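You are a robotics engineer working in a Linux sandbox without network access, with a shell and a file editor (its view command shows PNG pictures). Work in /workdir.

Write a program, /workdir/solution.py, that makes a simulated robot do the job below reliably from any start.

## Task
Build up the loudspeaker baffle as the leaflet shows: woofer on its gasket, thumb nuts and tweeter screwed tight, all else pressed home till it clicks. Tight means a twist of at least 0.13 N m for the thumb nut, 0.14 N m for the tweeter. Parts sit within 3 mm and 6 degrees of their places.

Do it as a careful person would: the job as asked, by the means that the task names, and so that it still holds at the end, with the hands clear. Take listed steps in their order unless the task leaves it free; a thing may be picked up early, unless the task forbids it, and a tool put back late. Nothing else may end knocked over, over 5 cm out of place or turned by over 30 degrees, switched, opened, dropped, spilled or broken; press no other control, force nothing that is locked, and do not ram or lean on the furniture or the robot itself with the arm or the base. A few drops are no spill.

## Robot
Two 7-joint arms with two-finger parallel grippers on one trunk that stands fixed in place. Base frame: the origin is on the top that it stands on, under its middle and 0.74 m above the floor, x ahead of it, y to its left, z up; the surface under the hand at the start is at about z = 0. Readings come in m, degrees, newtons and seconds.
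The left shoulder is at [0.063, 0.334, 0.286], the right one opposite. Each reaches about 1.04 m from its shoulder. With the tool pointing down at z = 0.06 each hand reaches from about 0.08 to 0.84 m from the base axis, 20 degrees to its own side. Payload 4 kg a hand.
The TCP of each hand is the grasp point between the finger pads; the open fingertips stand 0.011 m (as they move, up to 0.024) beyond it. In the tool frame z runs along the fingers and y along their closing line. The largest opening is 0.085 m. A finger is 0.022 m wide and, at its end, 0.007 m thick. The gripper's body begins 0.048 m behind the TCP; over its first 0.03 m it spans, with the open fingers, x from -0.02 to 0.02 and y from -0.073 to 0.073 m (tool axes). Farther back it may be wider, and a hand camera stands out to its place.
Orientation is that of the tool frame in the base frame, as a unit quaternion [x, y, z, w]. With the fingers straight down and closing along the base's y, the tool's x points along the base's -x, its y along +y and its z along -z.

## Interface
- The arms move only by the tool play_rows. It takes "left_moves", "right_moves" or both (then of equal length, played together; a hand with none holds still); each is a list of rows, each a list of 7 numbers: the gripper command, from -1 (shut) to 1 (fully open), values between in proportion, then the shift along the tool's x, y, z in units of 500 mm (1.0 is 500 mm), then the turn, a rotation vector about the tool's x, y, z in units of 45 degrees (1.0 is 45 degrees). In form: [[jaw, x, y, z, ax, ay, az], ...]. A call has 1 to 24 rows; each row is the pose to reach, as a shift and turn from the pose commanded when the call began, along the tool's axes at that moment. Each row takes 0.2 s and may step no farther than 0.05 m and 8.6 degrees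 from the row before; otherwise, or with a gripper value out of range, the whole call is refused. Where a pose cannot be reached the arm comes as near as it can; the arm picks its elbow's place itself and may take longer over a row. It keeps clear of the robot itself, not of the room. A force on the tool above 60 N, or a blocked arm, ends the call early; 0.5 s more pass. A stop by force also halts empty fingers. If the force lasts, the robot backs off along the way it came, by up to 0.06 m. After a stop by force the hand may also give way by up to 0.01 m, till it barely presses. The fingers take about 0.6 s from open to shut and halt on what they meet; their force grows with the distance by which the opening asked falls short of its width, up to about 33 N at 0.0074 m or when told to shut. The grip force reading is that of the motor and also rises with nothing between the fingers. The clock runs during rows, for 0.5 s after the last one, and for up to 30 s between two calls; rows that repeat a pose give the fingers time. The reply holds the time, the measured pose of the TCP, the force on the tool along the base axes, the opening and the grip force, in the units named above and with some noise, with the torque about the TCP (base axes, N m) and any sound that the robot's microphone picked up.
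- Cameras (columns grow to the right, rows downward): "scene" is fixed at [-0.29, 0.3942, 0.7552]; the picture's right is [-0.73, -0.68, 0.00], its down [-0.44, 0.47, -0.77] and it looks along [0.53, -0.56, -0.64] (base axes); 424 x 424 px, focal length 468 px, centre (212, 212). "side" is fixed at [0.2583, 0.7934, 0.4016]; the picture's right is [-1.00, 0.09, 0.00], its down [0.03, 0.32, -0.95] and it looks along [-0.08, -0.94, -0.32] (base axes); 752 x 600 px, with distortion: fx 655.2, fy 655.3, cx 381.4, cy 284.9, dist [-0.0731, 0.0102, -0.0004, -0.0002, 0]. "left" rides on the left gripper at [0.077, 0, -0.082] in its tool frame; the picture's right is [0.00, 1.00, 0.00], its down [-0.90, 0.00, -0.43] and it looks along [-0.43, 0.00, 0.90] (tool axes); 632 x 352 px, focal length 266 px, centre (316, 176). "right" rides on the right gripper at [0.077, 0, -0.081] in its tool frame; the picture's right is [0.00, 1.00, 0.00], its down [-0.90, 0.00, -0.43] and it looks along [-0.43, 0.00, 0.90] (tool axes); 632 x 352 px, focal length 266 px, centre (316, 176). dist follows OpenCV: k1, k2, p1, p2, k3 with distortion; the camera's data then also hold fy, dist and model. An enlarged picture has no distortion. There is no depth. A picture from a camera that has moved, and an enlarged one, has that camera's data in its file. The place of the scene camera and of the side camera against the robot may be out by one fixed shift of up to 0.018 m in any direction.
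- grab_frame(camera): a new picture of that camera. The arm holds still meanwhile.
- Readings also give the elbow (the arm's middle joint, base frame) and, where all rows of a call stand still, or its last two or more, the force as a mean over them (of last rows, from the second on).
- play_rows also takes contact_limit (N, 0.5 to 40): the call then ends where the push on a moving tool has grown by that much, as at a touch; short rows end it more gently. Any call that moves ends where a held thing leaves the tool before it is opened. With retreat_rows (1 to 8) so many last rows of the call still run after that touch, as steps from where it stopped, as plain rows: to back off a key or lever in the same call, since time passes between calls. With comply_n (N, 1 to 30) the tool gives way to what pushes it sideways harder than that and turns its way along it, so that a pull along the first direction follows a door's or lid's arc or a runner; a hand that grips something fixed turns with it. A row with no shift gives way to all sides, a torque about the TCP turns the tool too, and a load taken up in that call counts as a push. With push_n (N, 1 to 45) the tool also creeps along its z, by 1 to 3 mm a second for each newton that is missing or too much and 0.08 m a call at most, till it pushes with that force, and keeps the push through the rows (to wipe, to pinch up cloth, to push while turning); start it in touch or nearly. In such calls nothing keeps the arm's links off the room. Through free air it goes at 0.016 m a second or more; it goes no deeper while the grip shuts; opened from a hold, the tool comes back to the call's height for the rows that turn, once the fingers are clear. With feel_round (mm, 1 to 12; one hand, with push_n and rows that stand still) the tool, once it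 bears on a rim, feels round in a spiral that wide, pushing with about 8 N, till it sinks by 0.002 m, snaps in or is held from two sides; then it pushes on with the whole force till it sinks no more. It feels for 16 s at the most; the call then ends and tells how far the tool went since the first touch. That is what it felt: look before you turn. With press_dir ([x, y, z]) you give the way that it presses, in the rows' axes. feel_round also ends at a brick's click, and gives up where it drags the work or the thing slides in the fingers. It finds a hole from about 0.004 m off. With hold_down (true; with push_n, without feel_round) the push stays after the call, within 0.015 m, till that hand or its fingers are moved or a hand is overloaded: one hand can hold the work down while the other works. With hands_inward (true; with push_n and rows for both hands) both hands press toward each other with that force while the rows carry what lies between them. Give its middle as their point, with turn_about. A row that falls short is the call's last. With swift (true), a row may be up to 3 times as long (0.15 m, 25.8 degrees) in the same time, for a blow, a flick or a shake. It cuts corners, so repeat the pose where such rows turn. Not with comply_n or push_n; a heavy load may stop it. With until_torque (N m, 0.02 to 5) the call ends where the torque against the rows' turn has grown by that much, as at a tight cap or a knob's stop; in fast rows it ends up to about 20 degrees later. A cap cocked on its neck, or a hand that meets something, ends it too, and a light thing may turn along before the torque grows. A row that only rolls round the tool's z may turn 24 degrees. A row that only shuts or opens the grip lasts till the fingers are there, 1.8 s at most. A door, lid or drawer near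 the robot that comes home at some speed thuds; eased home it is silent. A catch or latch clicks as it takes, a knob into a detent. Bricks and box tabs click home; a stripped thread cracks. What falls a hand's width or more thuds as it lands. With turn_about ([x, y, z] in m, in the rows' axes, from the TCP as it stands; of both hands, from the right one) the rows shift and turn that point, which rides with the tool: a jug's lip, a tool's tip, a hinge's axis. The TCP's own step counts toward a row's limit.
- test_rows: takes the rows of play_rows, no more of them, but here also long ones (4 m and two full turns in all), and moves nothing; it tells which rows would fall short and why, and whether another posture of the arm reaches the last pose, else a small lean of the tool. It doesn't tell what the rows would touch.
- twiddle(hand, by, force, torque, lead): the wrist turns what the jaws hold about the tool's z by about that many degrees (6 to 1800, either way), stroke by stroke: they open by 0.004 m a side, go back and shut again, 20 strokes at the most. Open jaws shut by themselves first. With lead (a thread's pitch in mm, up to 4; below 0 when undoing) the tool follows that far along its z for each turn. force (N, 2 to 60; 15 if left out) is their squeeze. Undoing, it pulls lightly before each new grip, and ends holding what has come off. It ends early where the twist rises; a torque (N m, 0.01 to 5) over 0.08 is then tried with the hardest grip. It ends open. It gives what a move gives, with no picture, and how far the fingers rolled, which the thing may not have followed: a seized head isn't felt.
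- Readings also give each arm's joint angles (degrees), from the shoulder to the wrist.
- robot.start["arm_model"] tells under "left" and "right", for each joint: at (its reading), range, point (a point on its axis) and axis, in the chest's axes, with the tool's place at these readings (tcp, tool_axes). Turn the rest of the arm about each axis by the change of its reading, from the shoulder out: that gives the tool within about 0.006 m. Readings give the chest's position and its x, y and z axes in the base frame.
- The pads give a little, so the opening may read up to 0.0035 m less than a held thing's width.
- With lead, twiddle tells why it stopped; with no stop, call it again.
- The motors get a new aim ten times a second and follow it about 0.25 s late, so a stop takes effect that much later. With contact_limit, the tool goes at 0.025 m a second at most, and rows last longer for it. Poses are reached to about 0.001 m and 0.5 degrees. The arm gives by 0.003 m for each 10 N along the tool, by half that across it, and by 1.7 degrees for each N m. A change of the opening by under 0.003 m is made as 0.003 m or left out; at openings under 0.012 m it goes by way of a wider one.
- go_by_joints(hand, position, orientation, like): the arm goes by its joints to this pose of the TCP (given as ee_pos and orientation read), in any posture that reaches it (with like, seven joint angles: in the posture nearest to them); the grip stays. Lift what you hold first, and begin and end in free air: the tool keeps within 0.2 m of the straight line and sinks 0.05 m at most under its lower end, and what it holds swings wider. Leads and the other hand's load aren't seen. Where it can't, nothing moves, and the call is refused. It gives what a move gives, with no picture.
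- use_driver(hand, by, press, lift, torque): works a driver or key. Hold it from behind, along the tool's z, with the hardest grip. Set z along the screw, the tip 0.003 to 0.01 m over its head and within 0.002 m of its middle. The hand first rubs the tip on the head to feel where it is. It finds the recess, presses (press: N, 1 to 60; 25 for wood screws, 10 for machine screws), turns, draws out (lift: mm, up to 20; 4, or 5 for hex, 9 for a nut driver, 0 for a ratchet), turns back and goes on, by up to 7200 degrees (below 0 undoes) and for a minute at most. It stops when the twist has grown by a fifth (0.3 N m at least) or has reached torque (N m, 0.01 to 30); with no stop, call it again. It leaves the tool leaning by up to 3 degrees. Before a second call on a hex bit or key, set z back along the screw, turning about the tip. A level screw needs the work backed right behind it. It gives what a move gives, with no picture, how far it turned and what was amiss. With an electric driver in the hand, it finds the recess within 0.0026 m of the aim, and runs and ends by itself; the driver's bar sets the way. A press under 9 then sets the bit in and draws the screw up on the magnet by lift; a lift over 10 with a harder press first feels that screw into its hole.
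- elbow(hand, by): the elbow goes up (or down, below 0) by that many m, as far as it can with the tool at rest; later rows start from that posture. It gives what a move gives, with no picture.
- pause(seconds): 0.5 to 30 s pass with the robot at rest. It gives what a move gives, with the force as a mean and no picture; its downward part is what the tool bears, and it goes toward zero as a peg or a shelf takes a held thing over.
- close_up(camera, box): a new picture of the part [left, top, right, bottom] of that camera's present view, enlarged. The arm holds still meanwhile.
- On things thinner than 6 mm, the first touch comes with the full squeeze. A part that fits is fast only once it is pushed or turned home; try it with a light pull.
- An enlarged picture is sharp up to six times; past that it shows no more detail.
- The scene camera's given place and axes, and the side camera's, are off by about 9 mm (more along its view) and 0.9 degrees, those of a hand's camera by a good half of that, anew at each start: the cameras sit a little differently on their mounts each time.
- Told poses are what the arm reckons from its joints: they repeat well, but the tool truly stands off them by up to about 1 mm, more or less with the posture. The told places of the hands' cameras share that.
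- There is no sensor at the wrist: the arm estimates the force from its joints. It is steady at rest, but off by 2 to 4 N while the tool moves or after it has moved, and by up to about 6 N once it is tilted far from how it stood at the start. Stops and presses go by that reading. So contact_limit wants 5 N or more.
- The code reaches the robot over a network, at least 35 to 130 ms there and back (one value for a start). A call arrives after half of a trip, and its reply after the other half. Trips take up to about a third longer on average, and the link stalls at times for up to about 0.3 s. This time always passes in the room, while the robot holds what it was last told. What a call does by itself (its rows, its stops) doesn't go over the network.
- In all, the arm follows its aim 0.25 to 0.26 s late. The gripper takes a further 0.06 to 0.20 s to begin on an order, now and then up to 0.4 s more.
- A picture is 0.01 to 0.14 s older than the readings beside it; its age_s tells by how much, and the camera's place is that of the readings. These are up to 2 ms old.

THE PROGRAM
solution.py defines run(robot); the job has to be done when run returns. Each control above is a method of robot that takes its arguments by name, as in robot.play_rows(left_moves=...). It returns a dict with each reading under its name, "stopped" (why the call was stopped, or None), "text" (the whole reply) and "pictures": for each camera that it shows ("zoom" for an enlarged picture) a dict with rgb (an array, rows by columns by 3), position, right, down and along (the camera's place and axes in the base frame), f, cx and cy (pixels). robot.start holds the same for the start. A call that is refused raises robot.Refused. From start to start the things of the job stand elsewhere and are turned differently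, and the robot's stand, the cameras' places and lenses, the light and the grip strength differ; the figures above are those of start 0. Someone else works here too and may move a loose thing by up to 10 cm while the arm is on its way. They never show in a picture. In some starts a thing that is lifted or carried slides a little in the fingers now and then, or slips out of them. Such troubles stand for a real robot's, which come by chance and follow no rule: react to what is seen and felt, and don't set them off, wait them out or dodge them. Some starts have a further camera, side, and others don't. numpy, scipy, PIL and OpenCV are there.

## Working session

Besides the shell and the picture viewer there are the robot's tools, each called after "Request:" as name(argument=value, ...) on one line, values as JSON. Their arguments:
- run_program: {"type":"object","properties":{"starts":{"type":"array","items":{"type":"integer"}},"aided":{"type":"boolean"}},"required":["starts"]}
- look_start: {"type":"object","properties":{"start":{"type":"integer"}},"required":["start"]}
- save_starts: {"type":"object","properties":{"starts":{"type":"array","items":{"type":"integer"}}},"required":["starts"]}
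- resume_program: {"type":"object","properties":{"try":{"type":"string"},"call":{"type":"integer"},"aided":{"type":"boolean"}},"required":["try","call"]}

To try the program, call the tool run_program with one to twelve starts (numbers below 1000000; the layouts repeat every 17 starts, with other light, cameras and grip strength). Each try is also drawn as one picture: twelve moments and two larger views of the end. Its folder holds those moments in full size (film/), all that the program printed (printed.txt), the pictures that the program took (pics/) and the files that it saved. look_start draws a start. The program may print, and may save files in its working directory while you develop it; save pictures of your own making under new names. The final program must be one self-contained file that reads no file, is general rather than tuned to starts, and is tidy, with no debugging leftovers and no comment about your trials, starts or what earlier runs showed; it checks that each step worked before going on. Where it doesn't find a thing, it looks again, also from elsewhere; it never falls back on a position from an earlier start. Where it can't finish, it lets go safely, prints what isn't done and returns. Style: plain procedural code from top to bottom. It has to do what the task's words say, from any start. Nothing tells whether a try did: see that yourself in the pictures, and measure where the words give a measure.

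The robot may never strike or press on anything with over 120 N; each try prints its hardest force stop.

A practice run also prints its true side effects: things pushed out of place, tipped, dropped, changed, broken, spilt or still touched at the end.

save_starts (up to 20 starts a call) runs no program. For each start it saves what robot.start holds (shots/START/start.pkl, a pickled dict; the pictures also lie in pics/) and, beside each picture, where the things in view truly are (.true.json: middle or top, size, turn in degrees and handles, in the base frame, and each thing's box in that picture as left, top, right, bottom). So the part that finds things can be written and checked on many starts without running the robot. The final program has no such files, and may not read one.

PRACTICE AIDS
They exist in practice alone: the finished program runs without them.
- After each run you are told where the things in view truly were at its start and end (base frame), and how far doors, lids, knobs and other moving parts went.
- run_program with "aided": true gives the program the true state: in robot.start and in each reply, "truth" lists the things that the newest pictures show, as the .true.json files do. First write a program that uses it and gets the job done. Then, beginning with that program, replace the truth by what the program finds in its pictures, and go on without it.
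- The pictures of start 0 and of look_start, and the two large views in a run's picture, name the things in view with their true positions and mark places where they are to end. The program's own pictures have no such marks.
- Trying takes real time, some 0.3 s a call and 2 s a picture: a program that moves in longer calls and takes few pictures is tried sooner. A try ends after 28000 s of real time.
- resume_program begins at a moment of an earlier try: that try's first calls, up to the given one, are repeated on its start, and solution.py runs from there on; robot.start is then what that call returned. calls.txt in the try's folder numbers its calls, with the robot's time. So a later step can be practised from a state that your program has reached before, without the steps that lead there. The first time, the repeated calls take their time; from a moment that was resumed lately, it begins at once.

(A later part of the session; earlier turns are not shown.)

View /workdir/pics/scenes.png

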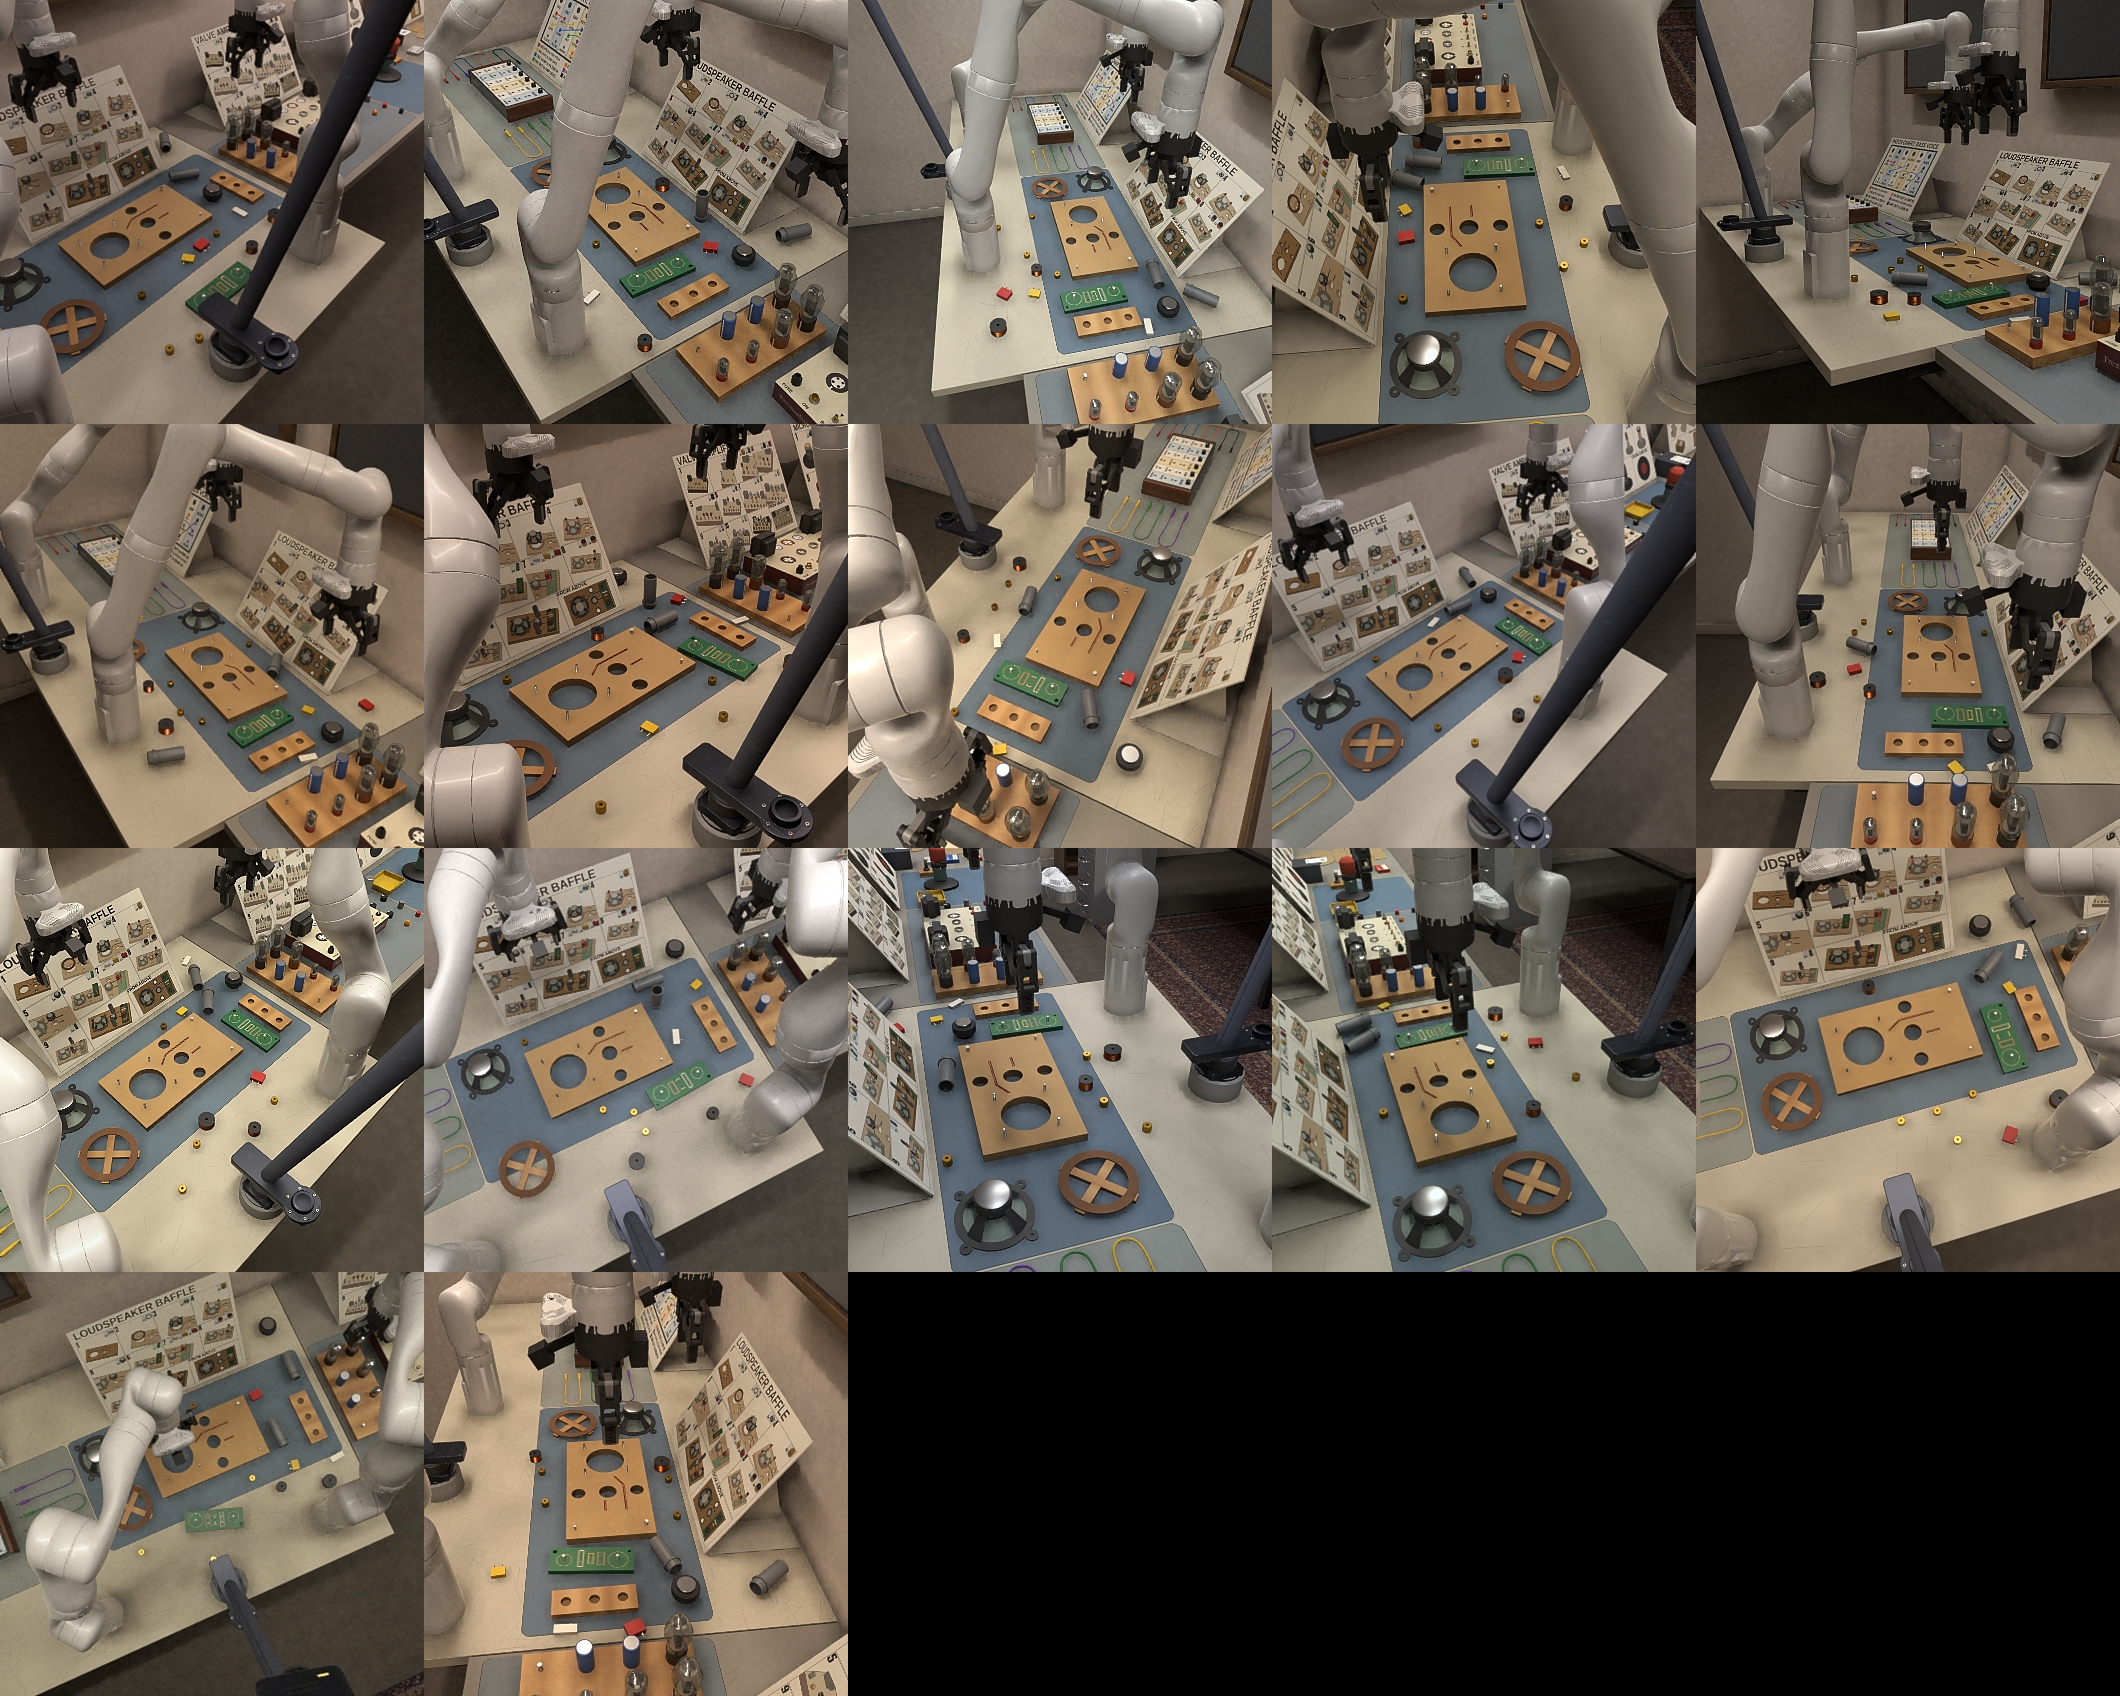

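```bash
cd /workdir; cat > tools/maps.py <<'E'
import pickle,json,glob,cv2
import numpy as np
S=520
W=np.full((4*400,5*520,3),255,np.uint8)
for s in range(17):
    im=np.full((400,520,3),255,np.uint8)
    P=lambda x,y:(int((0.40-y)*440),int((0.80-x)*440))
    th={}
    for f in glob.glob(f'shots/{s}/pics/*.true.json'):
        for t in json.load(open(f))['things']:
            th[(t['name'],tuple(t['centre']))]=t
    for y in(.33,-.33): cv2.circle(im,P(.06,y),22,(150,150,150),-1)
    cv2.circle(im,P(-.02,0),22,(150,150,150),-1)
    for k,t in th.items():
        c=t['centre'];a=np.radians(t['yaw']);sz=t['size']
        col={'bass capacitor':(0,0,255),'treble capacitor':(0,200,255),'ceramic resistor':(120,120,120),'crossover board':(0,160,0),'port tube':(200,100,0)}.get(t['name'],(0,0,0))
        if t['name'] in('thumb nut','tweeter','woofer','woofer gasket','large coil','small coil') or (t['name']=='port tube' and t['tilt']<10):
            cv2.circle(im,P(*c[:2]),int(sz[0]/2*440),col,1)
        else:
            l,w=sz[0],sz[1]
            if t['tilt']>45: w=sz[2]
            if t['name']=='port tube': l,w=.08,.036
            u=np.array([np.cos(a),np.sin(a)]);v=np.array([-u[1],u[0]])
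            pts=[P(*(np.array(c[:2])+i*u*l/2+j*v*w/2)) for i,j in((1,1),(1,-1),(-1,-1),(-1,1))]
            cv2.polylines(im,[np.array(pts)],True,col,1)
    cv2.putText(im,f'{s} n={len(th)}',(5,20),0,.7,(0,0,0))
    cv2.rectangle(im,(0,0),(519,399),(0,0,0))
    W[(s//5)*400:(s//5+1)*400,(s%5)*520:(s%5+1)*520]=im
cv2.imwrite('pics/maps.png',W)
E
python3 tools/maps.py; for n in baffle "gasket" "woofer \[" "crossover" tweeter "port" bass treble resistor large small; do echo "$n"; grep "$n" summ.txt | sed 's/.*\(\[[-0-9., ]*\]\) \[[0-9., ]*\] \([-0-9.]*\) \([0-9]*\) .*/\1 \2 \3;/' | tr -d '\n'; echo; done
cat > solution.py <<'E'
import numpy as np
from scipy.spatial.transform import Rotation as R
from PIL import Image
def run(robot):
    def show(r):
        print(r['text'])
    def quat(look, xdir):
        z=np.array(look,float);z/=np.linalg.norm(z)
        x=np.array(xdir,float);x-=z*(x@z);x/=np.linalg.norm(x)
        return R.from_matrix(np.c_[x,np.cross(z,x),z]).as_quat()
    r=robot.go_by_joints(hand='left',position=[0.40,-0.10,0.28],orientation=list(quat([0.3,0,-1],[-1,0,0])))
    show(r)
    r=robot.grab_frame(camera='left'); show(r)
    for box in ([160,30,320,120],[310,30,470,120],[160,110,320,200],[310,110,470,200],[160,190,320,280],[310,190,470,280]):
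        r=robot.close_up(camera='left',box=box); print({k:v if k!='rgb' else v.shape for k,v in r['pictures']['zoom'].items()})
    r=robot.close_up(camera='left',box=[0,0,632,352]); print({k:v if k!='rgb' else v.shape for k,v in r['pictures']['zoom'].items()})
    r=robot.close_up(camera='left',box=[200,0,500,300]); print({k:v if k!='rgb' else v.shape for k,v in r['pictures']['zoom'].items()})
    r=robot.play_rows(left_moves=[[1,0,0,0,0,0,0]]); show(r); print(list(r['pictures']))
E
```

```text
baffle
[0.389, -0.099, 0.018] -92.0 0;[0.372, -0.09, 0.018] -90.0 0;[0.372, -0.29, 0.018] -90.0 0;[0.322, -0.04, 0.018] -90.0 0;[0.431, -0.303, 0.018] -92.0 0;[0.372, -0.29, 0.018] -90.0 0;[0.372, -0.09, 0.018] -90.0 0;[0.372, -0.09, 0.018] -90.0 0;[0.372, -0.19, 0.018] -90.0 0;[0.377, -0.094, 0.018] -90.0 0;[0.372, -0.09, 0.018] -90.0 0;[0.372, -0.09, 0.018] -90.0 0;[0.372, -0.09, 0.018] -90.0 0;[0.372, -0.09, 0.018] -90.0 0;[0.372, -0.09, 0.018] -90.0 0;[0.372, -0.09, 0.018] -90.0 0;[0.372, -0.04, 0.018] -90.0 0;
gasket
[0.276, 0.164, 0.01] 106.0 0;[0.297, 0.165, 0.01] 90.0 0;[0.297, -0.035, 0.01] 90.0 0;[0.219, 0.213, 0.01] 103.0 0;[0.241, -0.034, 0.01] 101.0 0;[0.189, -0.053, 0.01] 101.0 0;[0.297, 0.165, 0.01] 90.0 0;[0.29, 0.165, 0.01] 91.0 0;[0.297, 0.065, 0.01] 90.0 0;[0.297, 0.165, 0.01] 90.0 0;[0.297, 0.165, 0.01] 90.0 0;[0.201, 0.165, 0.01] 94.0 0;[0.297, 0.165, 0.01] 90.0 0;[0.297, 0.165, 0.01] 90.0 0;[0.297, 0.165, 0.01] 90.0 0;[0.297, 0.165, 0.01] 90.0 0;[0.297, 0.215, 0.01] 90.0 0;
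woofer \[
[0.464, 0.182, 0.026] -84.0 0;[0.465, 0.18, 0.026] -95.0 0;[0.462, -0.02, 0.026] -90.0 0;[0.413, 0.207, 0.026] -93.0 0;[0.469, -0.008, 0.026] -88.0 0;[0.465, -0.024, 0.026] -89.0 0;[0.466, 0.179, 0.026] -90.0 0;[0.462, 0.184, 0.026] -86.0 0;[0.464, 0.074, 0.026] -93.0 0;[0.469, 0.148, 0.026] -90.0 0;[0.457, 0.165, 0.026] -90.0 0;[0.466, 0.174, 0.026] -91.0 0;[0.464, 0.178, 0.026] -93.0 0;[0.465, 0.176, 0.026] -97.0 0;[0.457, 0.165, 0.026] -90.0 0;[0.467, 0.187, 0.026] -88.0 0;[0.457, 0.215, 0.026] -90.0 0;
crossover
[0.125, -0.101, 0.013] 178.0 0;[0.307, -0.3, 0.013] -93.0 0;[0.321, -0.516, 0.013] -88.0 0;[0.242, -0.255, 0.013] 89.0 0;[0.31, -0.508, 0.013] -90.0 0;[0.342, -0.501, 0.013] -86.0 0;[0.275, -0.307, 0.013] -83.0 0;[0.322, -0.299, 0.013] -90.0 0;[0.288, -0.416, 0.013] -90.0 0;[0.43, -0.316, 0.013] -91.0 0;[0.319, -0.318, 0.013] -89.0 0;[0.227, -0.239, 0.013] -176.0 0;[0.304, -0.303, 0.013] -92.0 0;[0.342, -0.299, 0.013] -87.0 0;[0.31, -0.308, 0.013] -90.0 0;[0.173, -0.034, 0.013] 161.0 0;[0.33, -0.249, 0.013] 85.0 0;
tweeter
[0.352, -0.319, 0.018] 106.0 0;[0.491, -0.366, 0.018] -179.0 0;[0.482, -0.588, 0.018] -90.0 0;[0.544, -0.317, 0.018] 80.0 0;[0.474, -0.524, 0.018] -127.0 0;[0.46, -0.613, 0.018] 116.0 0;[0.656, -0.371, 0.018] -162.0 0;[0.579, -0.373, 0.018] -123.0 0;[0.468, -0.466, 0.018] -81.0 0;[0.482, -0.388, 0.018] -90.0 0;[0.471, -0.418, 0.018] -100.0 0;[0.568, -0.402, 0.018] 156.0 0;[0.44, -0.313, 0.018] 45.0 0;[0.626, -0.388, 0.018] -128.0 0;[0.588, -0.347, 0.018] -132.0 0;[0.621, -0.399, 0.018] -98.0 0;[0.494, -0.342, 0.018] -84.0 0;
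port
[0.467, -0.329, 0.017] -117.0 93;[0.627, -0.408, 0.017] -38.0 93;[0.506, -0.198, 0.04] -76.0 0;[0.64, -0.371, 0.017] -13.0 93;[0.496, -0.48, 0.017] -97.0 93;[0.577, -0.569, 0.017] -40.0 93;[0.411, -0.276, 0.017] 171.0 93;[0.452, -0.22, 0.017] 155.0 93;[0.236, -0.373, 0.017] -31.0 93;[0.606, -0.57, 0.017] 142.0 93;[0.103, -0.474, 0.017] -16.0 93;[0.506, -0.341, 0.016] -44.0 92;[0.438, -0.308, 0.017] -91.0 93;[0.518, -0.352, 0.04] -85.0 0;[0.206, -0.094, 0.017] 104.0 93;[0.467, -0.308, 0.017] 122.0 93;[0.494, -0.368, 0.017] -97.0 93;[0.582, -0.487, 0.017] 159.0 93;[0.179, -0.082, 0.017] 149.0 93;[0.596, -0.36, 0.017] 62.0 93;[0.468, -0.311, 0.017] 135.0 93;[0.559, -0.352, 0.017] 146.0 93;[0.448, -0.286, 0.04] -78.0 0;[0.509, -0.292, 0.017] -90.0 93;[0.495, -0.168, 0.017] 82.0 93;[0.617, -0.448, 0.017] -115.0 93;[0.495, -0.316, 0.017] 27.0 93;[0.504, -0.393, 0.017] 11.0 93;[0.48, -0.332, 0.017] -52.0 93;[0.601, -0.459, 0.017] -170.0 93;[0.322, -0.293, 0.017] 0.0 93;[0.486, -0.408, 0.017] -3.0 93;[0.471, -0.258, 0.017] 110.0 93;[0.651, -0.329, 0.017] 35.0 93;
bass
[0.243, -0.167, 0.007] 90.0 90;[0.454, -0.298, 0.007] 136.0 90;[0.108, -0.46, 0.007] -40.0 90;[0.449, -0.067, 0.007] -171.0 90;[0.482, -0.632, 0.007] 90.0 90;[0.602, -0.58, 0.007] 91.0 90;[0.485, -0.418, 0.007] 111.0 90;[0.509, -0.197, 0.007] 89.0 90;[0.239, -0.345, 0.007] 121.0 90;[0.168, -0.161, 0.007] 24.0 90;[0.201, -0.211, 0.007] 18.0 90;[0.165, -0.388, 0.007] 39.0 90;[0.588, -0.366, 0.007] -66.0 90;[0.131, -0.182, 0.007] -17.0 90;[0.1, -0.25, 0.007] 143.0 90;[0.455, -0.284, 0.007] -84.0 90;[0.398, -0.406, 0.007] -161.0 90;
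treble
[0.238, -0.113, 0.005] 32.0 90;[0.149, -0.09, 0.005] 84.0 90;[0.181, -0.472, 0.005] -23.0 90;[0.455, -0.137, 0.005] -62.0 90;[0.114, -0.526, 0.005] -6.0 90;[0.476, -0.515, 0.005] -61.0 90;[0.22, -0.056, 0.005] 11.0 90;[0.337, -0.46, 0.005] 35.0 90;[0.098, -0.441, 0.005] 105.0 90;[0.394, -0.443, 0.005] -55.0 90;[0.492, -0.238, 0.005] 96.0 90;[0.457, -0.406, 0.005] -71.0 90;[0.494, -0.381, 0.005] 5.0 90;[0.419, -0.461, 0.005] 24.0 90;[0.421, -0.366, 0.005] -167.0 90;[0.223, -0.298, 0.005] -11.0 90;[0.155, -0.255, 0.005] 5.0 90;
resistor
[0.259, -0.323, 0.005] -180.0 90;[0.153, -0.273, 0.005] 20.0 90;[0.425, -0.621, 0.005] -101.0 90;[0.101, -0.224, 0.005] -78.0 90;[0.318, -0.654, 0.005] -14.0 90;[0.371, -0.632, 0.005] -18.0 90;[0.326, -0.454, 0.005] 77.0 90;[0.199, -0.229, 0.005] -57.0 90;[0.505, -0.278, 0.005] -73.0 90;[0.469, -0.435, 0.005] 19.0 90;[0.643, -0.39, 0.005] -65.0 90;[0.342, -0.294, 0.005] 158.0 90;[0.44, -0.443, 0.005] 36.0 90;[0.24, -0.207, 0.005] 136.0 90;[0.501, -0.421, 0.005] 151.0 90;[0.201, -0.418, 0.005] -84.0 90;[0.281, -0.387, 0.005] -3.0 90;
large
[0.183, -0.363, 0.01] -122.0 0;[0.503, -0.042, 0.01] -158.0 0;[0.084, -0.558, 0.01] 140.0 0;[0.419, -0.36, 0.01] -159.0 0;[0.131, -0.435, 0.01] 161.0 0;[0.148, -0.388, 0.01] -54.0 0;[0.155, -0.401, 0.01] -76.0 0;[0.118, 0.021, 0.01] 178.0 0;[0.222, -0.273, 0.01] 120.0 0;[0.089, -0.207, 0.01] 85.0 0;[0.203, -0.039, 0.01] -123.0 0;[0.107, -0.066, 0.01] 59.0 0;[0.155, -0.147, 0.01] 59.0 0;[0.173, -0.328, 0.01] 106.0 0;[0.144, -0.37, 0.01] -88.0 0;[0.143, -0.367, 0.01] -150.0 0;[0.505, 0.022, 0.01] 138.0 0;
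small
[0.155, -0.238, 0.01] 109.0 0;[0.179, -0.439, 0.01] 71.0 0;[0.195, -0.403, 0.01] -1.0 0;[0.112, -0.126, 0.01] -105.0 0;[0.192, -0.476, 0.01] 156.0 0;[0.179, -0.235, 0.01] 79.0 0;[0.501, -0.178, 0.01] -97.0 0;[0.118, -0.256, 0.01] -154.0 0;[0.121, -0.206, 0.01] -5.0 0;[0.214, -0.243, 0.01] -175.0 0;[0.112, -0.099, 0.01] -62.0 0;[0.13, -0.276, 0.01] -86.0 0;[0.24, -0.068, 0.01] -48.0 0;[0.225, 0.012, 0.01] 124.0 0;[0.509, -0.056, 0.01] -40.0 0;[0.182, -0.24, 0.01] 52.0 0;[0.207, 0.081, 0.01] 142.0 0;
```

View /workdir/pics/maps.png

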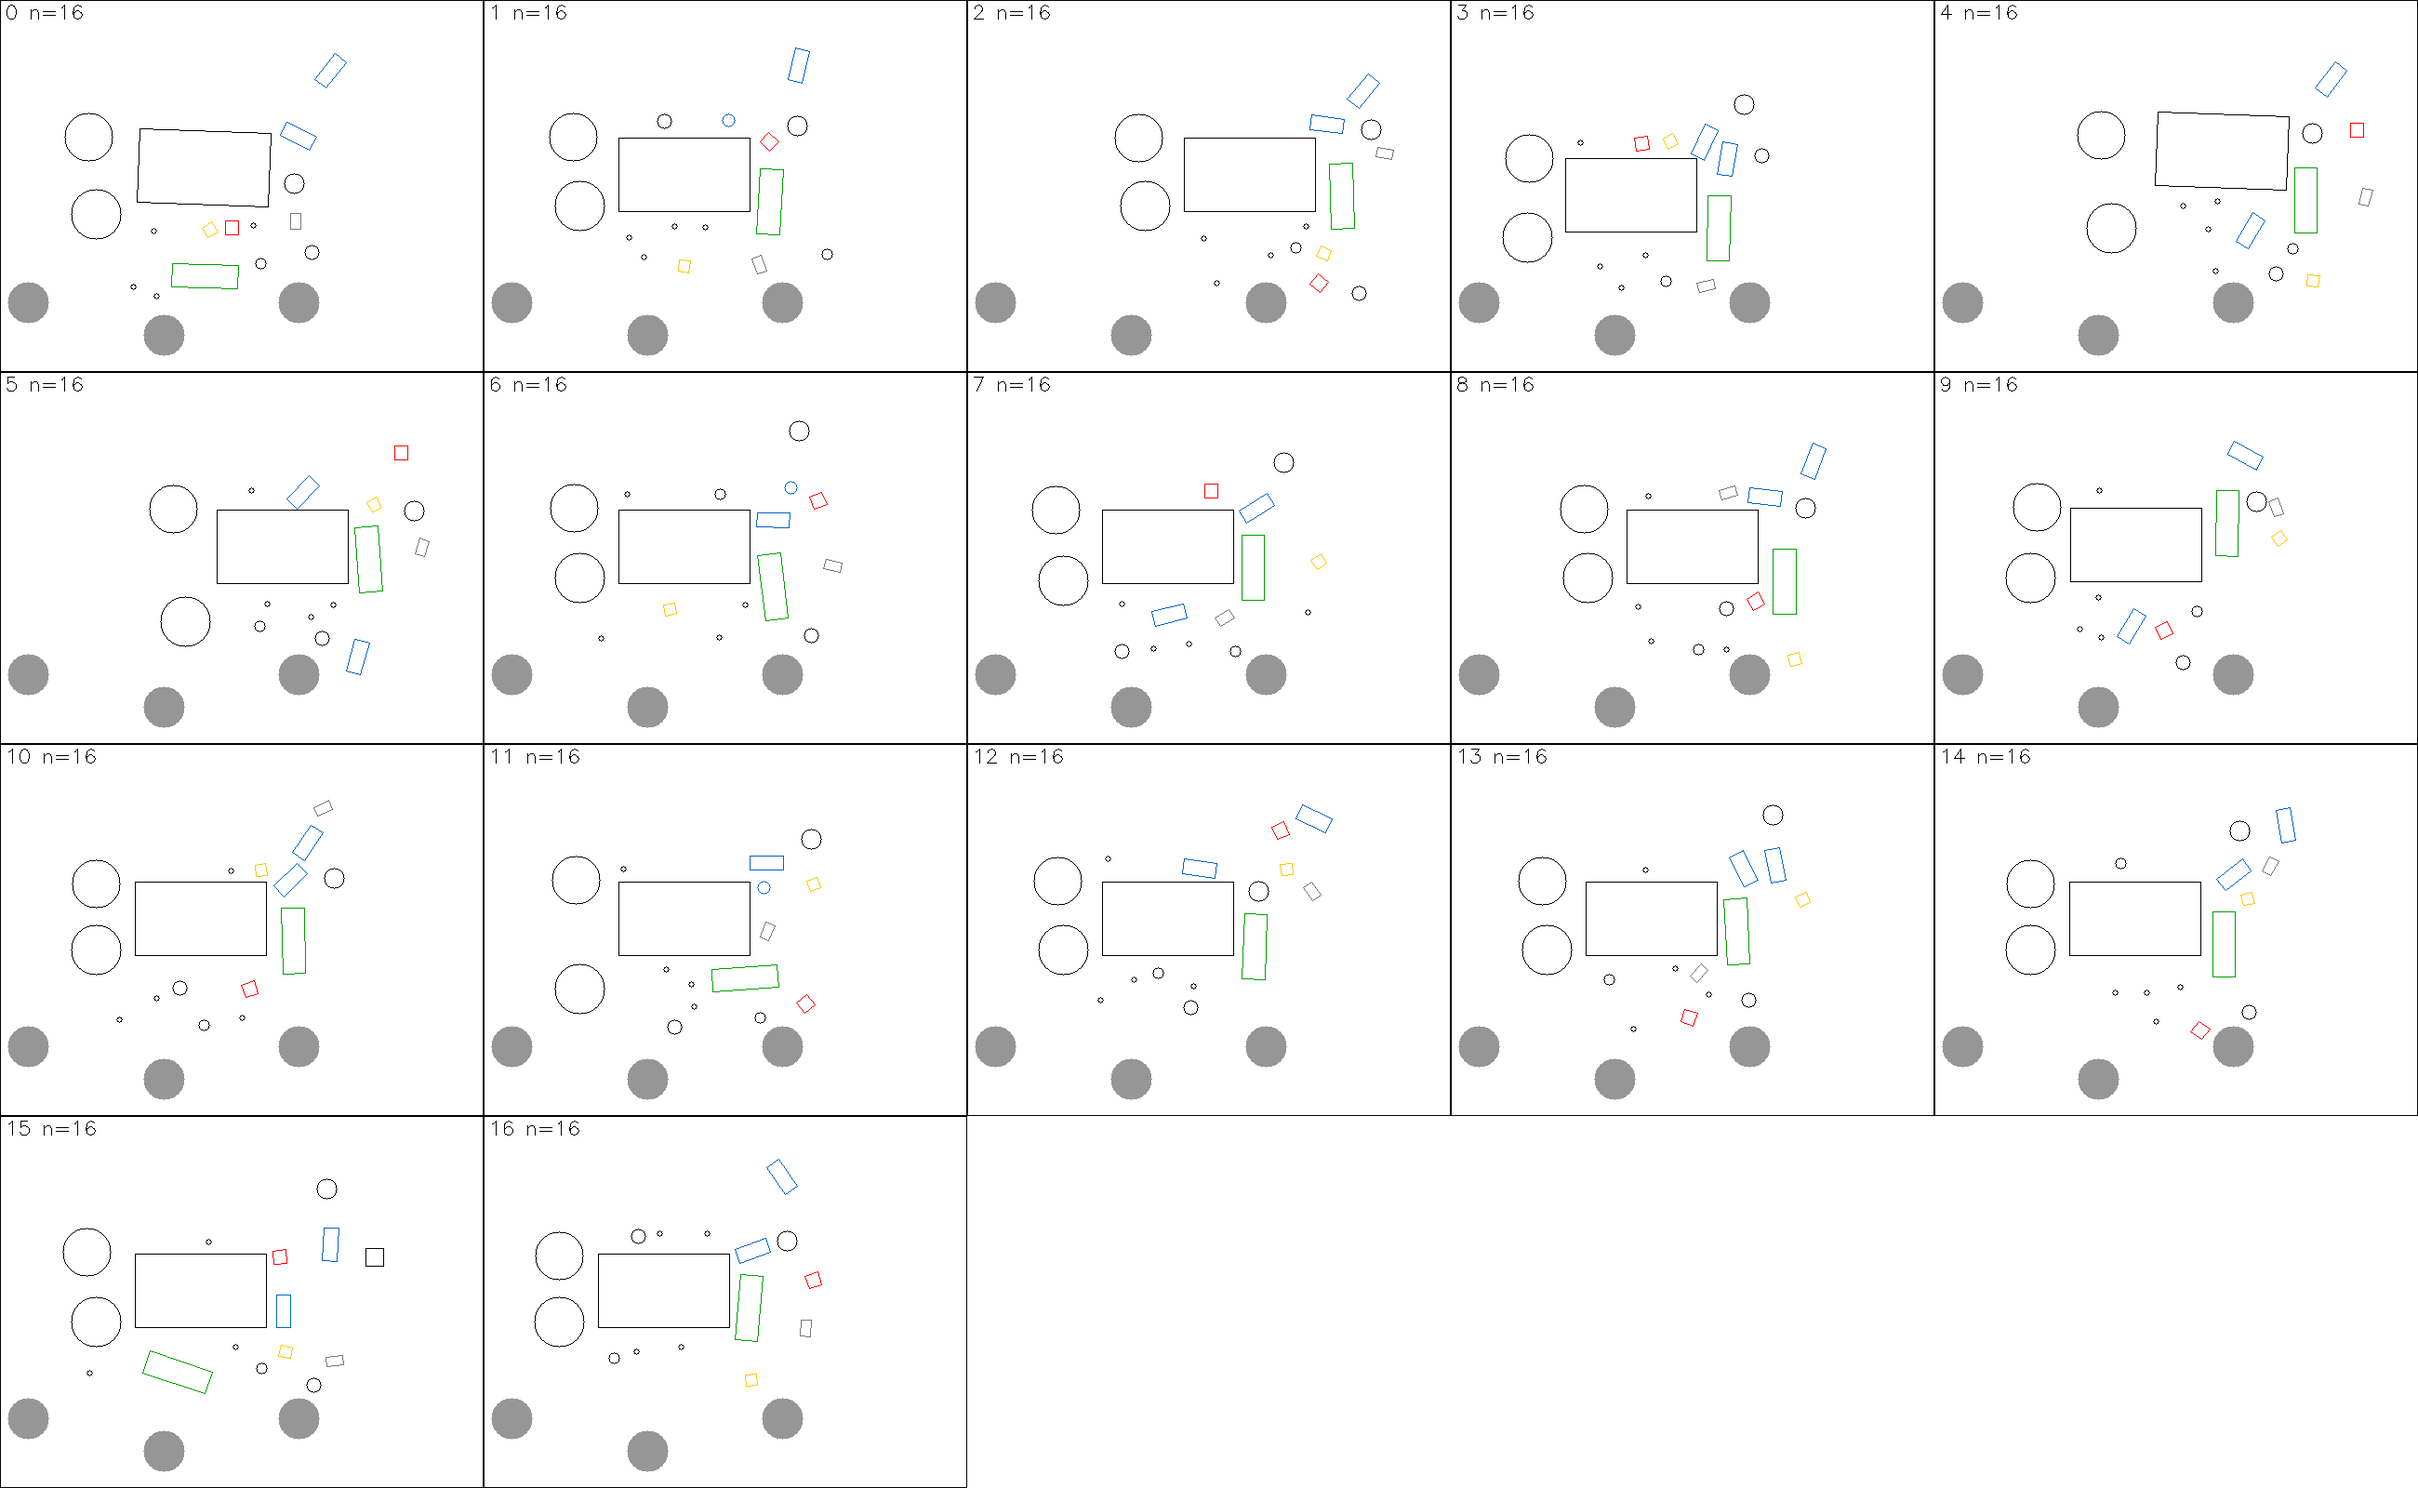

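Request:
run_program(starts=[0], aided=true)

```text
start 0: the program ran to its end; ended at 5 s after 11 calls; force stops 0; side effects: none; picture: runs/002_start0/film.png
truly, at the start (base frame, m): loudspeaker baffle middle [0.389, -0.099, 0.018], turned -92.0 degrees; woofer gasket middle [0.276, 0.164, 0.01], turned 106.0 degrees; woofer middle [0.464, 0.182, 0.026], turned -84.0 degrees; thumb nut middle [0.098, 0.074, 0.007], turned -100.0 degrees; thumb nut middle [0.235, 0.023, 0.007], turned -71.0 degrees; thumb nut middle [0.076, 0.018, 0.007], turned 120.0 degrees; thumb nut middle [0.248, -0.22, 0.007], turned -125.0 degrees; tweeter middle [0.352, -0.319, 0.018], turned 106.0 degrees; port tube middle [0.627, -0.408, 0.017], turned -38.0 degrees; port tube middle [0.467, -0.329, 0.017], turned -117.0 degrees; crossover board middle [0.125, -0.101, 0.013], turned 178.0 degrees; large coil middle [0.183, -0.363, 0.01], turned -122.0 degrees; small coil middle [0.155, -0.238, 0.01], turned 109.0 degrees; bass capacitor middle [0.243, -0.167, 0.007], turned 90.0 degrees; treble capacitor middle [0.238, -0.113, 0.005], turned 32.0 degrees; ceramic resistor middle [0.259, -0.323, 0.005], turned -180.0 degrees
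truly, at the end (base frame, m): loudspeaker baffle middle [0.389, -0.099, 0.018], turned -92.0 degrees; woofer gasket middle [0.276, 0.164, 0.01], turned 106.0 degrees; woofer middle [0.464, 0.182, 0.026], turned -84.0 degrees; thumb nut middle [0.098, 0.074, 0.007], turned -100.0 degrees; thumb nut middle [0.235, 0.023, 0.007], turned -71.0 degrees; thumb nut middle [0.076, 0.018, 0.007], turned 120.0 degrees; thumb nut middle [0.248, -0.22, 0.007], turned -125.0 degrees; tweeter middle [0.352, -0.319, 0.018], turned 106.0 degrees; port tube middle [0.627, -0.408, 0.017], turned -38.0 degrees; port tube middle [0.467, -0.329, 0.017], turned -117.0 degrees; crossover board middle [0.125, -0.101, 0.013], turned 178.0 degrees; large coil middle [0.183, -0.363, 0.01], turned -122.0 degrees; small coil middle [0.155, -0.238, 0.01], turned 109.0 degrees; bass capacitor middle [0.243, -0.167, 0.007], turned 90.0 degrees; treble capacitor middle [0.238, -0.113, 0.005], turned 32.0 degrees; ceramic resistor middle [0.259, -0.323, 0.005], turned -180.0 degrees
, 'f': 1040.5, 'cx': 26.6, 'cy': 571.0, 'age_s': 0.047, 'rgb': (352, 632, 3)}
{'position': array([ 0.3019, -0.1   ,  0.3358]), 'right': array([-0.0016,  1.    , -0.0014]), 'down': array([0.7379, 0.0021, 0.6748]), 'along': array([ 0.6748,  0.    , -0.7379]), 'f': 1040.5, 'cx': 613.2, 'cy': 258.1, 'age_s': 0.043, 'rgb': (352, 632, 3)}
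{'position': array([ 0.3019, -0.1001,  0.3358]), 'right': array([-0.0016,  1.    , -0.0014]), 'down': array([0.738 , 0.0021, 0.6748]), 'along': array([ 0.6748,  0.    , -0.738 ]), 'f': 1040.5, 'cx': 26.6, 'cy': 258.1, 'age_s': 0.04, 'rgb': (352, 632, 3)}
{'position': array([ 0.3019, -0.1001,  0.3358]), 'right': array([-0.0016,  1.    , -0.0013]), 'down': array([0.738 , 0.0021, 0.6748]), 'along': array([ 6.748e-01,  1.000e-04, -7.380e-01]), 'f': 1040.5, 'cx': 613.2, 'cy': -54.8, 'age_s': 0.032, 'rgb': (352, 632, 3)}
{'position': array([ 0.3019, -0.1001,  0.3358]), 'right': array([-0.0016,  1.    , -0.0013]), 'down': array([0.738 , 0.002 , 0.6748]), 'along': array([ 6.748e-01,  1.000e-04, -7.380e-01]), 'f': 1040.5, 'cx': 26.6, 'cy': -54.8, 'age_s': 0.029, 'rgb': (352, 632, 3)}
{'position': array([ 0.3019, -0.1001,  0.3357]), 'right': array([-0.0016,  1.    , -0.0013]), 'down': array([0.738 , 0.002 , 0.6748]), 'along': array([ 6.748e-01,  1.000e-04, -7.380e-01]), 'f': 266.0, 'cx': 316.0, 'cy': 176.0, 'age_s': 0.035, 'rgb': (352, 632, 3)}
{'position': array([ 0.3019, -0.1001,  0.3357]), 'right': array([-0.0016,  1.    , -0.0012]), 'down': array([0.738 , 0.002 , 0.6748]), 'along': array([ 6.748e-01,  1.000e-04, -7.380e-01]), 'f': 312.1, 'cx': 276.1, 'cy': 206.5, 'age_s': 0.041, 'rgb': (352, 632, 3)}
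time_s: 4.5
left_ee_pos: [0.4004, -0.1, 0.2802]
left_orientation: [-0.001, 0.989, -0.001, 0.147]
left_force: [0.4, 0.9, -0.3]
left_mean force: [0.44, 0.94, -0.29]
left_moment: [-0.01, 0.13, -0.08]
left_gripper_width: 0.0853
left_gripper_force: 0.0
left_joint angles: [58.2, 27.5, -2.3, 77.7, 17.0, 67.0, 114.1]
left_elbow: [0.1671, 0.1679, 0.6588]
right_ee_pos: [0.4163, -0.52, 0.2735]
right_orientation: [0.003, 1.0, 0.002, 0.002]
right_force: [0.0, 0.0, 0.0]
right_mean force: [0.0, 0.0, 0.0]
right_moment: [0.01, 0.01, 0.01]
right_gripper_width: 0.0853
right_gripper_force: 0.0
right_joint angles: [-0.5, 16.4, 36.6, 96.4, -10.5, 70.5, -140.8]
right_elbow: [0.182, -0.338, 0.688]
left joints allow a turn about the tool's z of: [70.0, -340.0]
chest position: [0.0, -0.0, 0.2857]
chest axes: [[1.0, 0.0, 0.0], [0.0, 1.0, 0.0], [0.0, 0.0, 1.0]]
[]
```

```bash
cd /workdir; sed -n '/== start 15/,/== start 16/p' summ.txt; ls runs/002_start0 runs/002_start0/pics; cat runs/002_start0/calls.txt; head -30 runs/002_start0/printed.txt
python3 -c "
from PIL import Image
import glob
fs=sorted(glob.glob('runs/002_start0/pics/*.png'));print(fs)
"
```

```text
== start 15 L [0.3761, -0.0046, 0.2421] [-0.001, 1.0, 0.0, 0.0] R [0.3877, -0.5096, 0.3257] [-0.001, 1.0, 0.0, 0.001] ['scene', 'right', 'left', 'side'] chest [0.0, -0.0001, 0.286]
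    bass capacitor [0.455, -0.284, 0.007] [0.032, 0.013, 0.033] -84.0 90 [0.0, 0.013] 
    ceramic resistor [0.201, -0.418, 0.005] [0.04, 0.009, 0.024] -84.0 90 [0.0, 0.009] 
    crossover board [0.173, -0.034, 0.013] [0.056, 0.16, 0.026] 161.0 0 [0.0, 0.026] 
    large coil [0.143, -0.367, 0.01] [0.038, 0.038, 0.02] -150.0 0 [0.0, 0.02] 
    loudspeaker baffle [0.372, -0.09, 0.018] [0.32, 0.18, 0.035] -90.0 0 [0.0, 0.035] 
    output valve [0.455, -0.516, 0.067] [0.043, 0.043, 0.122] 90.0 0 [0.006, 0.128] 
    port tube [0.322, -0.293, 0.017] [0.036, 0.036, 0.08] 0.0 93 [-0.003, 0.037] 
    port tube [0.486, -0.408, 0.017] [0.036, 0.036, 0.08] -3.0 93 [-0.003, 0.037] 
    small coil [0.182, -0.24, 0.01] [0.029, 0.029, 0.02] 52.0 0 [0.0, 0.02] 
    thumb nut [0.172, 0.181, 0.007] [0.017, 0.017, 0.014] -30.0 0 [0.0, 0.014] 
    thumb nut [0.236, -0.176, 0.007] [0.017, 0.017, 0.014] 35.0 0 [0.0, 0.014] 
    thumb nut [0.493, -0.11, 0.007] [0.017, 0.017, 0.014] 105.0 0 [0.0, 0.014] 
    treble capacitor [0.223, -0.298, 0.005] [0.027, 0.01, 0.028] -11.0 90 [0.0, 0.01] 
    tweeter [0.621, -0.399, 0.018] [0.052, 0.052, 0.036] -98.0 0 [0.0, 0.036] 
    woofer [0.467, 0.187, 0.026] [0.12, 0.12, 0.052] -88.0 0 [0.0, 0.052] 
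    woofer gasket [0.297, 0.165, 0.01] [0.126, 0.126, 0.003] 90.0 0 [0.008, 0.011] 
== start 16 L [0.5428, 0.0253, 0.3019] [0.0, 1.0, 0.0, 0.0] R [0.3716, -0.2713, 0.3434] [0.001, 1.0, 0.0, 0.001] ['scene', 'right', 'left', 'side'] chest [0.0, -0.0001, 0.2859]
runs/002_start0:
calls.txt
film
film.png
pics
printed.txt
solution.py

runs/002_start0/pics:
000_left.json
000_left.png
000_right.json
000_right.png
000_scene.json
000_scene.png
000_side.json
000_side.png
002_left.json
002_left.png
003_zoom.json
003_zoom.png
004_zoom.json
004_zoom.png
005_zoom.json
005_zoom.png
006_zoom.json
006_zoom.png
007_zoom.json
007_zoom.png
008_zoom.json
008_zoom.png
009_zoom.json
009_zoom.png
010_zoom.json
010_zoom.png
1 2.4 s go_by_joints
2 2.5 s grab_frame
3 2.7 s close_up
4 2.8 s close_up
5 2.9 s close_up
6 3.1 s close_up
7 3.2 s close_up
8 3.4 s close_up
9 3.5 s close_up
10 3.6 s close_up
11 4.5 s play_rows
time_s: 2.4
left_ee_pos: [0.4005, -0.1002, 0.2804]
left_orientation: [-0.001, 0.989, -0.001, 0.148]
left_force: [0.4, 0.9, -0.3]
left_moment: [-0.01, 0.13, -0.08]
left_gripper_width: 0.0853
left_gripper_force: 0.2
left_joint angles: [58.3, 27.5, -2.2, 77.7, 17.1, 67.0, 114.1]
left_elbow: [0.1671, 0.1679, 0.6588]
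right_ee_pos: [0.4163, -0.52, 0.2734]
right_orientation: [0.003, 1.0, 0.002, 0.002]
right_force: [0.0, 0.0, 0.0]
right_moment: [0.0, 0.01, -0.01]
right_gripper_width: 0.0853
right_gripper_force: 0.0
right_joint angles: [-0.5, 16.4, 36.6, 96.4, -10.5, 70.5, -140.8]
right_elbow: [0.182, -0.338, 0.688]
chest position: [0.0, -0.0, 0.2857]
chest axes: [[1.0, 0.0, 0.0], [0.0, 1.0, 0.0], [0.0, 0.0, 1.0]]
taken
{'position': array([ 0.3018, -0.1001,  0.3358]), 'right': array([-0.0014,  1.    , -0.0015]), 'down': array([0.7377, 0.002 , 0.6751]), 'along': array([ 6.751e-01, -2.000e-04, -7.377e-01]), 'f': 1040.5, 'cx': 613.2, 'cy': 571.0, 'age_s': 0.031, 'rgb': (352, 632, 3)}
{'position': array([ 0.3019, -0.1   ,  0.3358]), 'right': array([-0.0015,  1.    , -0.0015]), 'down': array([0.7379, 0.0021, 0.6749]), 'along': array([ 6.749e-01, -1.000e-04, -7.379e-01]), 'f': 1040.5, 'cx': 26.6, 'cy': 571.0, 'age_s': 0.047, 'rgb': (352, 632, 3)}
{'position': array([ 0.3019, -0.1   ,  0.3358]), 'right': array([-0.0016,  1.    , -0.0014]), 'down': array([0.7379, 0.0021, 0.6748]), 'along': array([ 0.6748,  0.    , -0.7379]), 'f': 1040.5, 'cx': 613.2, 'cy': 258.1, 'age_s': 0.043, 'rgb': (352, 632, 3)}
{'position': array([ 0.3019, -0.1001,  0.3358]), 'right': array([-0.0016,  1.    , -0.0014]), 'down': array([0.738 , 0.0021, 0.6748]), 'along': array([ 0.6748,  0.    , -0.738 ]), 'f': 1040.5, 'cx': 26.6, 'cy': 258.1, 'age_s': 0.04, 'rgb': (352, 632, 3)}
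{'position': array([ 0.3019, -0.1001,  0.3358]), 'right': array([-0.0016,  1.    , -0.0013]), 'down': array([0.738 , 0.0021, 0.6748]), 'along': array([ 6.748e-01,  1.000e-04, -7.380e-01]), 'f': 1040.5, 'cx': 613.2, 'cy': -54.8, 'age_s': 0.032, 'rgb': (352, 632, 3)}
{'position': array([ 0.3019, -0.1001,  0.3358]), 'right': array([-0.0016,  1.    , -0.0013]), 'down': array([0.738 , 0.002 , 0.6748]), 'along': array([ 6.748e-01,  1.000e-04, -7.380e-01]), 'f': 1040.5, 'cx': 26.6, 'cy': -54.8, 'age_s': 0.029, 'rgb': (352, 632, 3)}
{'position': array([ 0.3019, -0.1001,  0.3357]), 'right': array([-0.0016,  1.    , -0.0013]), 'down': array([0.738 , 0.002 , 0.6748]), 'along': array([ 6.748e-01,  1.000e-04, -7.380e-01]), 'f': 266.0, 'cx': 316.0, 'cy': 176.0, 'age_s': 0.035, 'rgb': (352, 632, 3)}
{'position': array([ 0.3019, -0.1001,  0.3357]), 'right': array([-0.0016,  1.    , -0.0012]), 'down': array([0.738 , 0.002 , 0.6748]), 'along': array([ 6.748e-01,  1.000e-04, -7.380e-01]), 'f': 312.1, 'cx': 276.1, 'cy': 206.5, 'age_s': 0.041, 'rgb': (352, 632, 3)}
time_s: 4.5
left_ee_pos: [0.4004, -0.1, 0.2802]
['runs/002_start0/pics/000_left.png', 'runs/002_start0/pics/000_right.png', 'runs/002_start0/pics/000_scene.png', 'runs/002_start0/pics/000_side.png', 'runs/002_start0/pics/002_left.png', 'runs/002_start0/pics/003_zoom.png', 'runs/002_start0/pics/004_zoom.png', 'runs/002_start0/pics/005_zoom.png', 'runs/002_start0/pics/006_zoom.png', 'runs/002_start0/pics/007_zoom.png', 'runs/002_start0/pics/008_zoom.png', 'runs/002_start0/pics/009_zoom.png', 'runs/002_start0/pics/010_zoom.png']
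```

View /workdir/runs/002_start0/film.png

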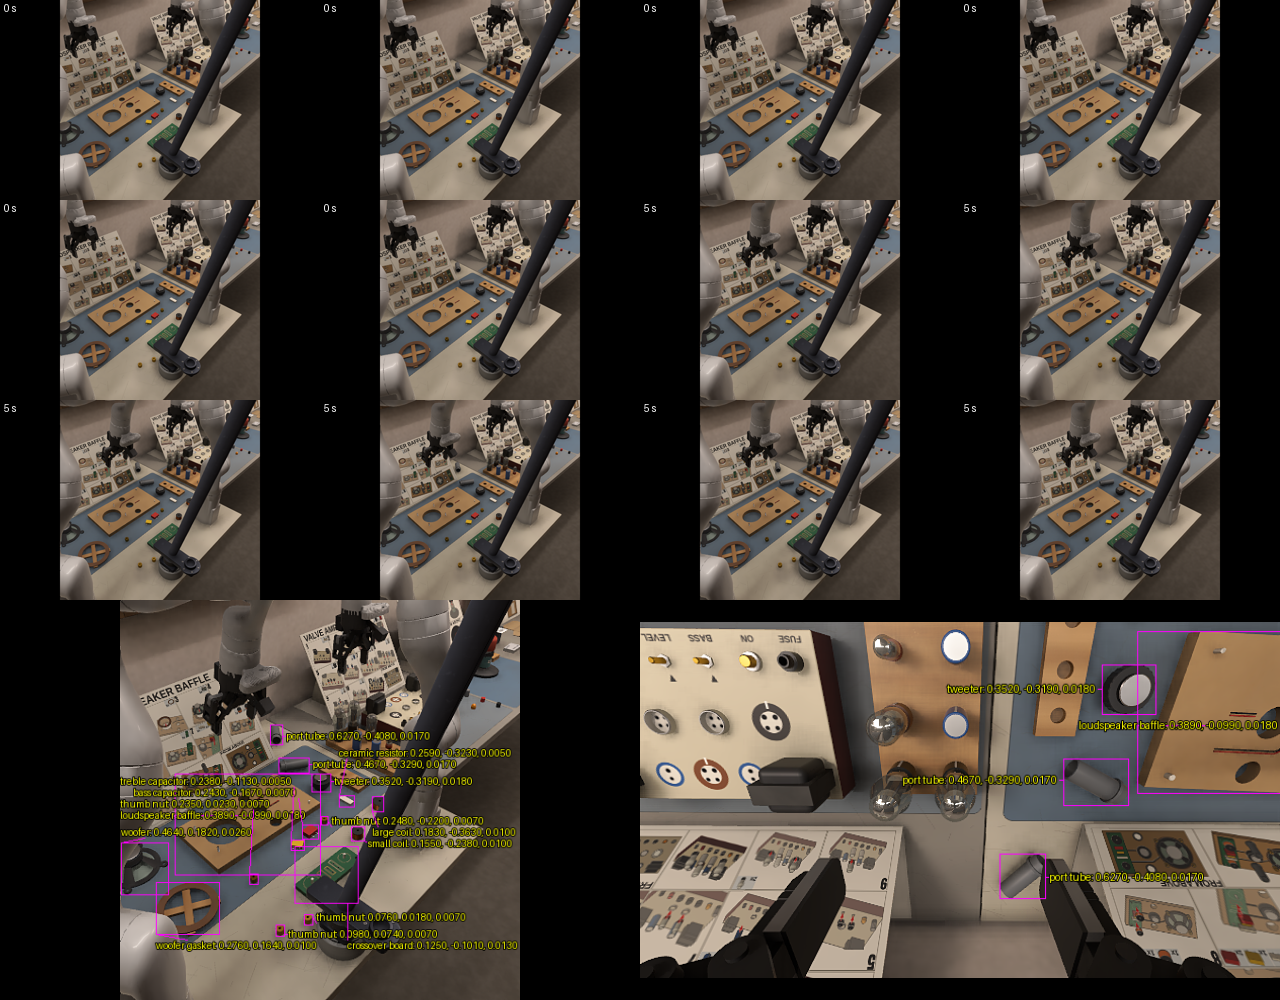

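```bash
cd /workdir; python3 -c "
from PIL import Image
W=Image.new('RGB',(632*2,352*4))
for i in range(6):
    W.paste(Image.open(f'runs/002_start0/pics/00{3+i}_zoom.png'),((i%2)*632,(i//2)*352))
W.paste(Image.open('runs/002_start0/pics/002_left.png'),(0,352*3))
W.rotate(180).save('pics/leaf.png')
"
```

```text
(no output)
```

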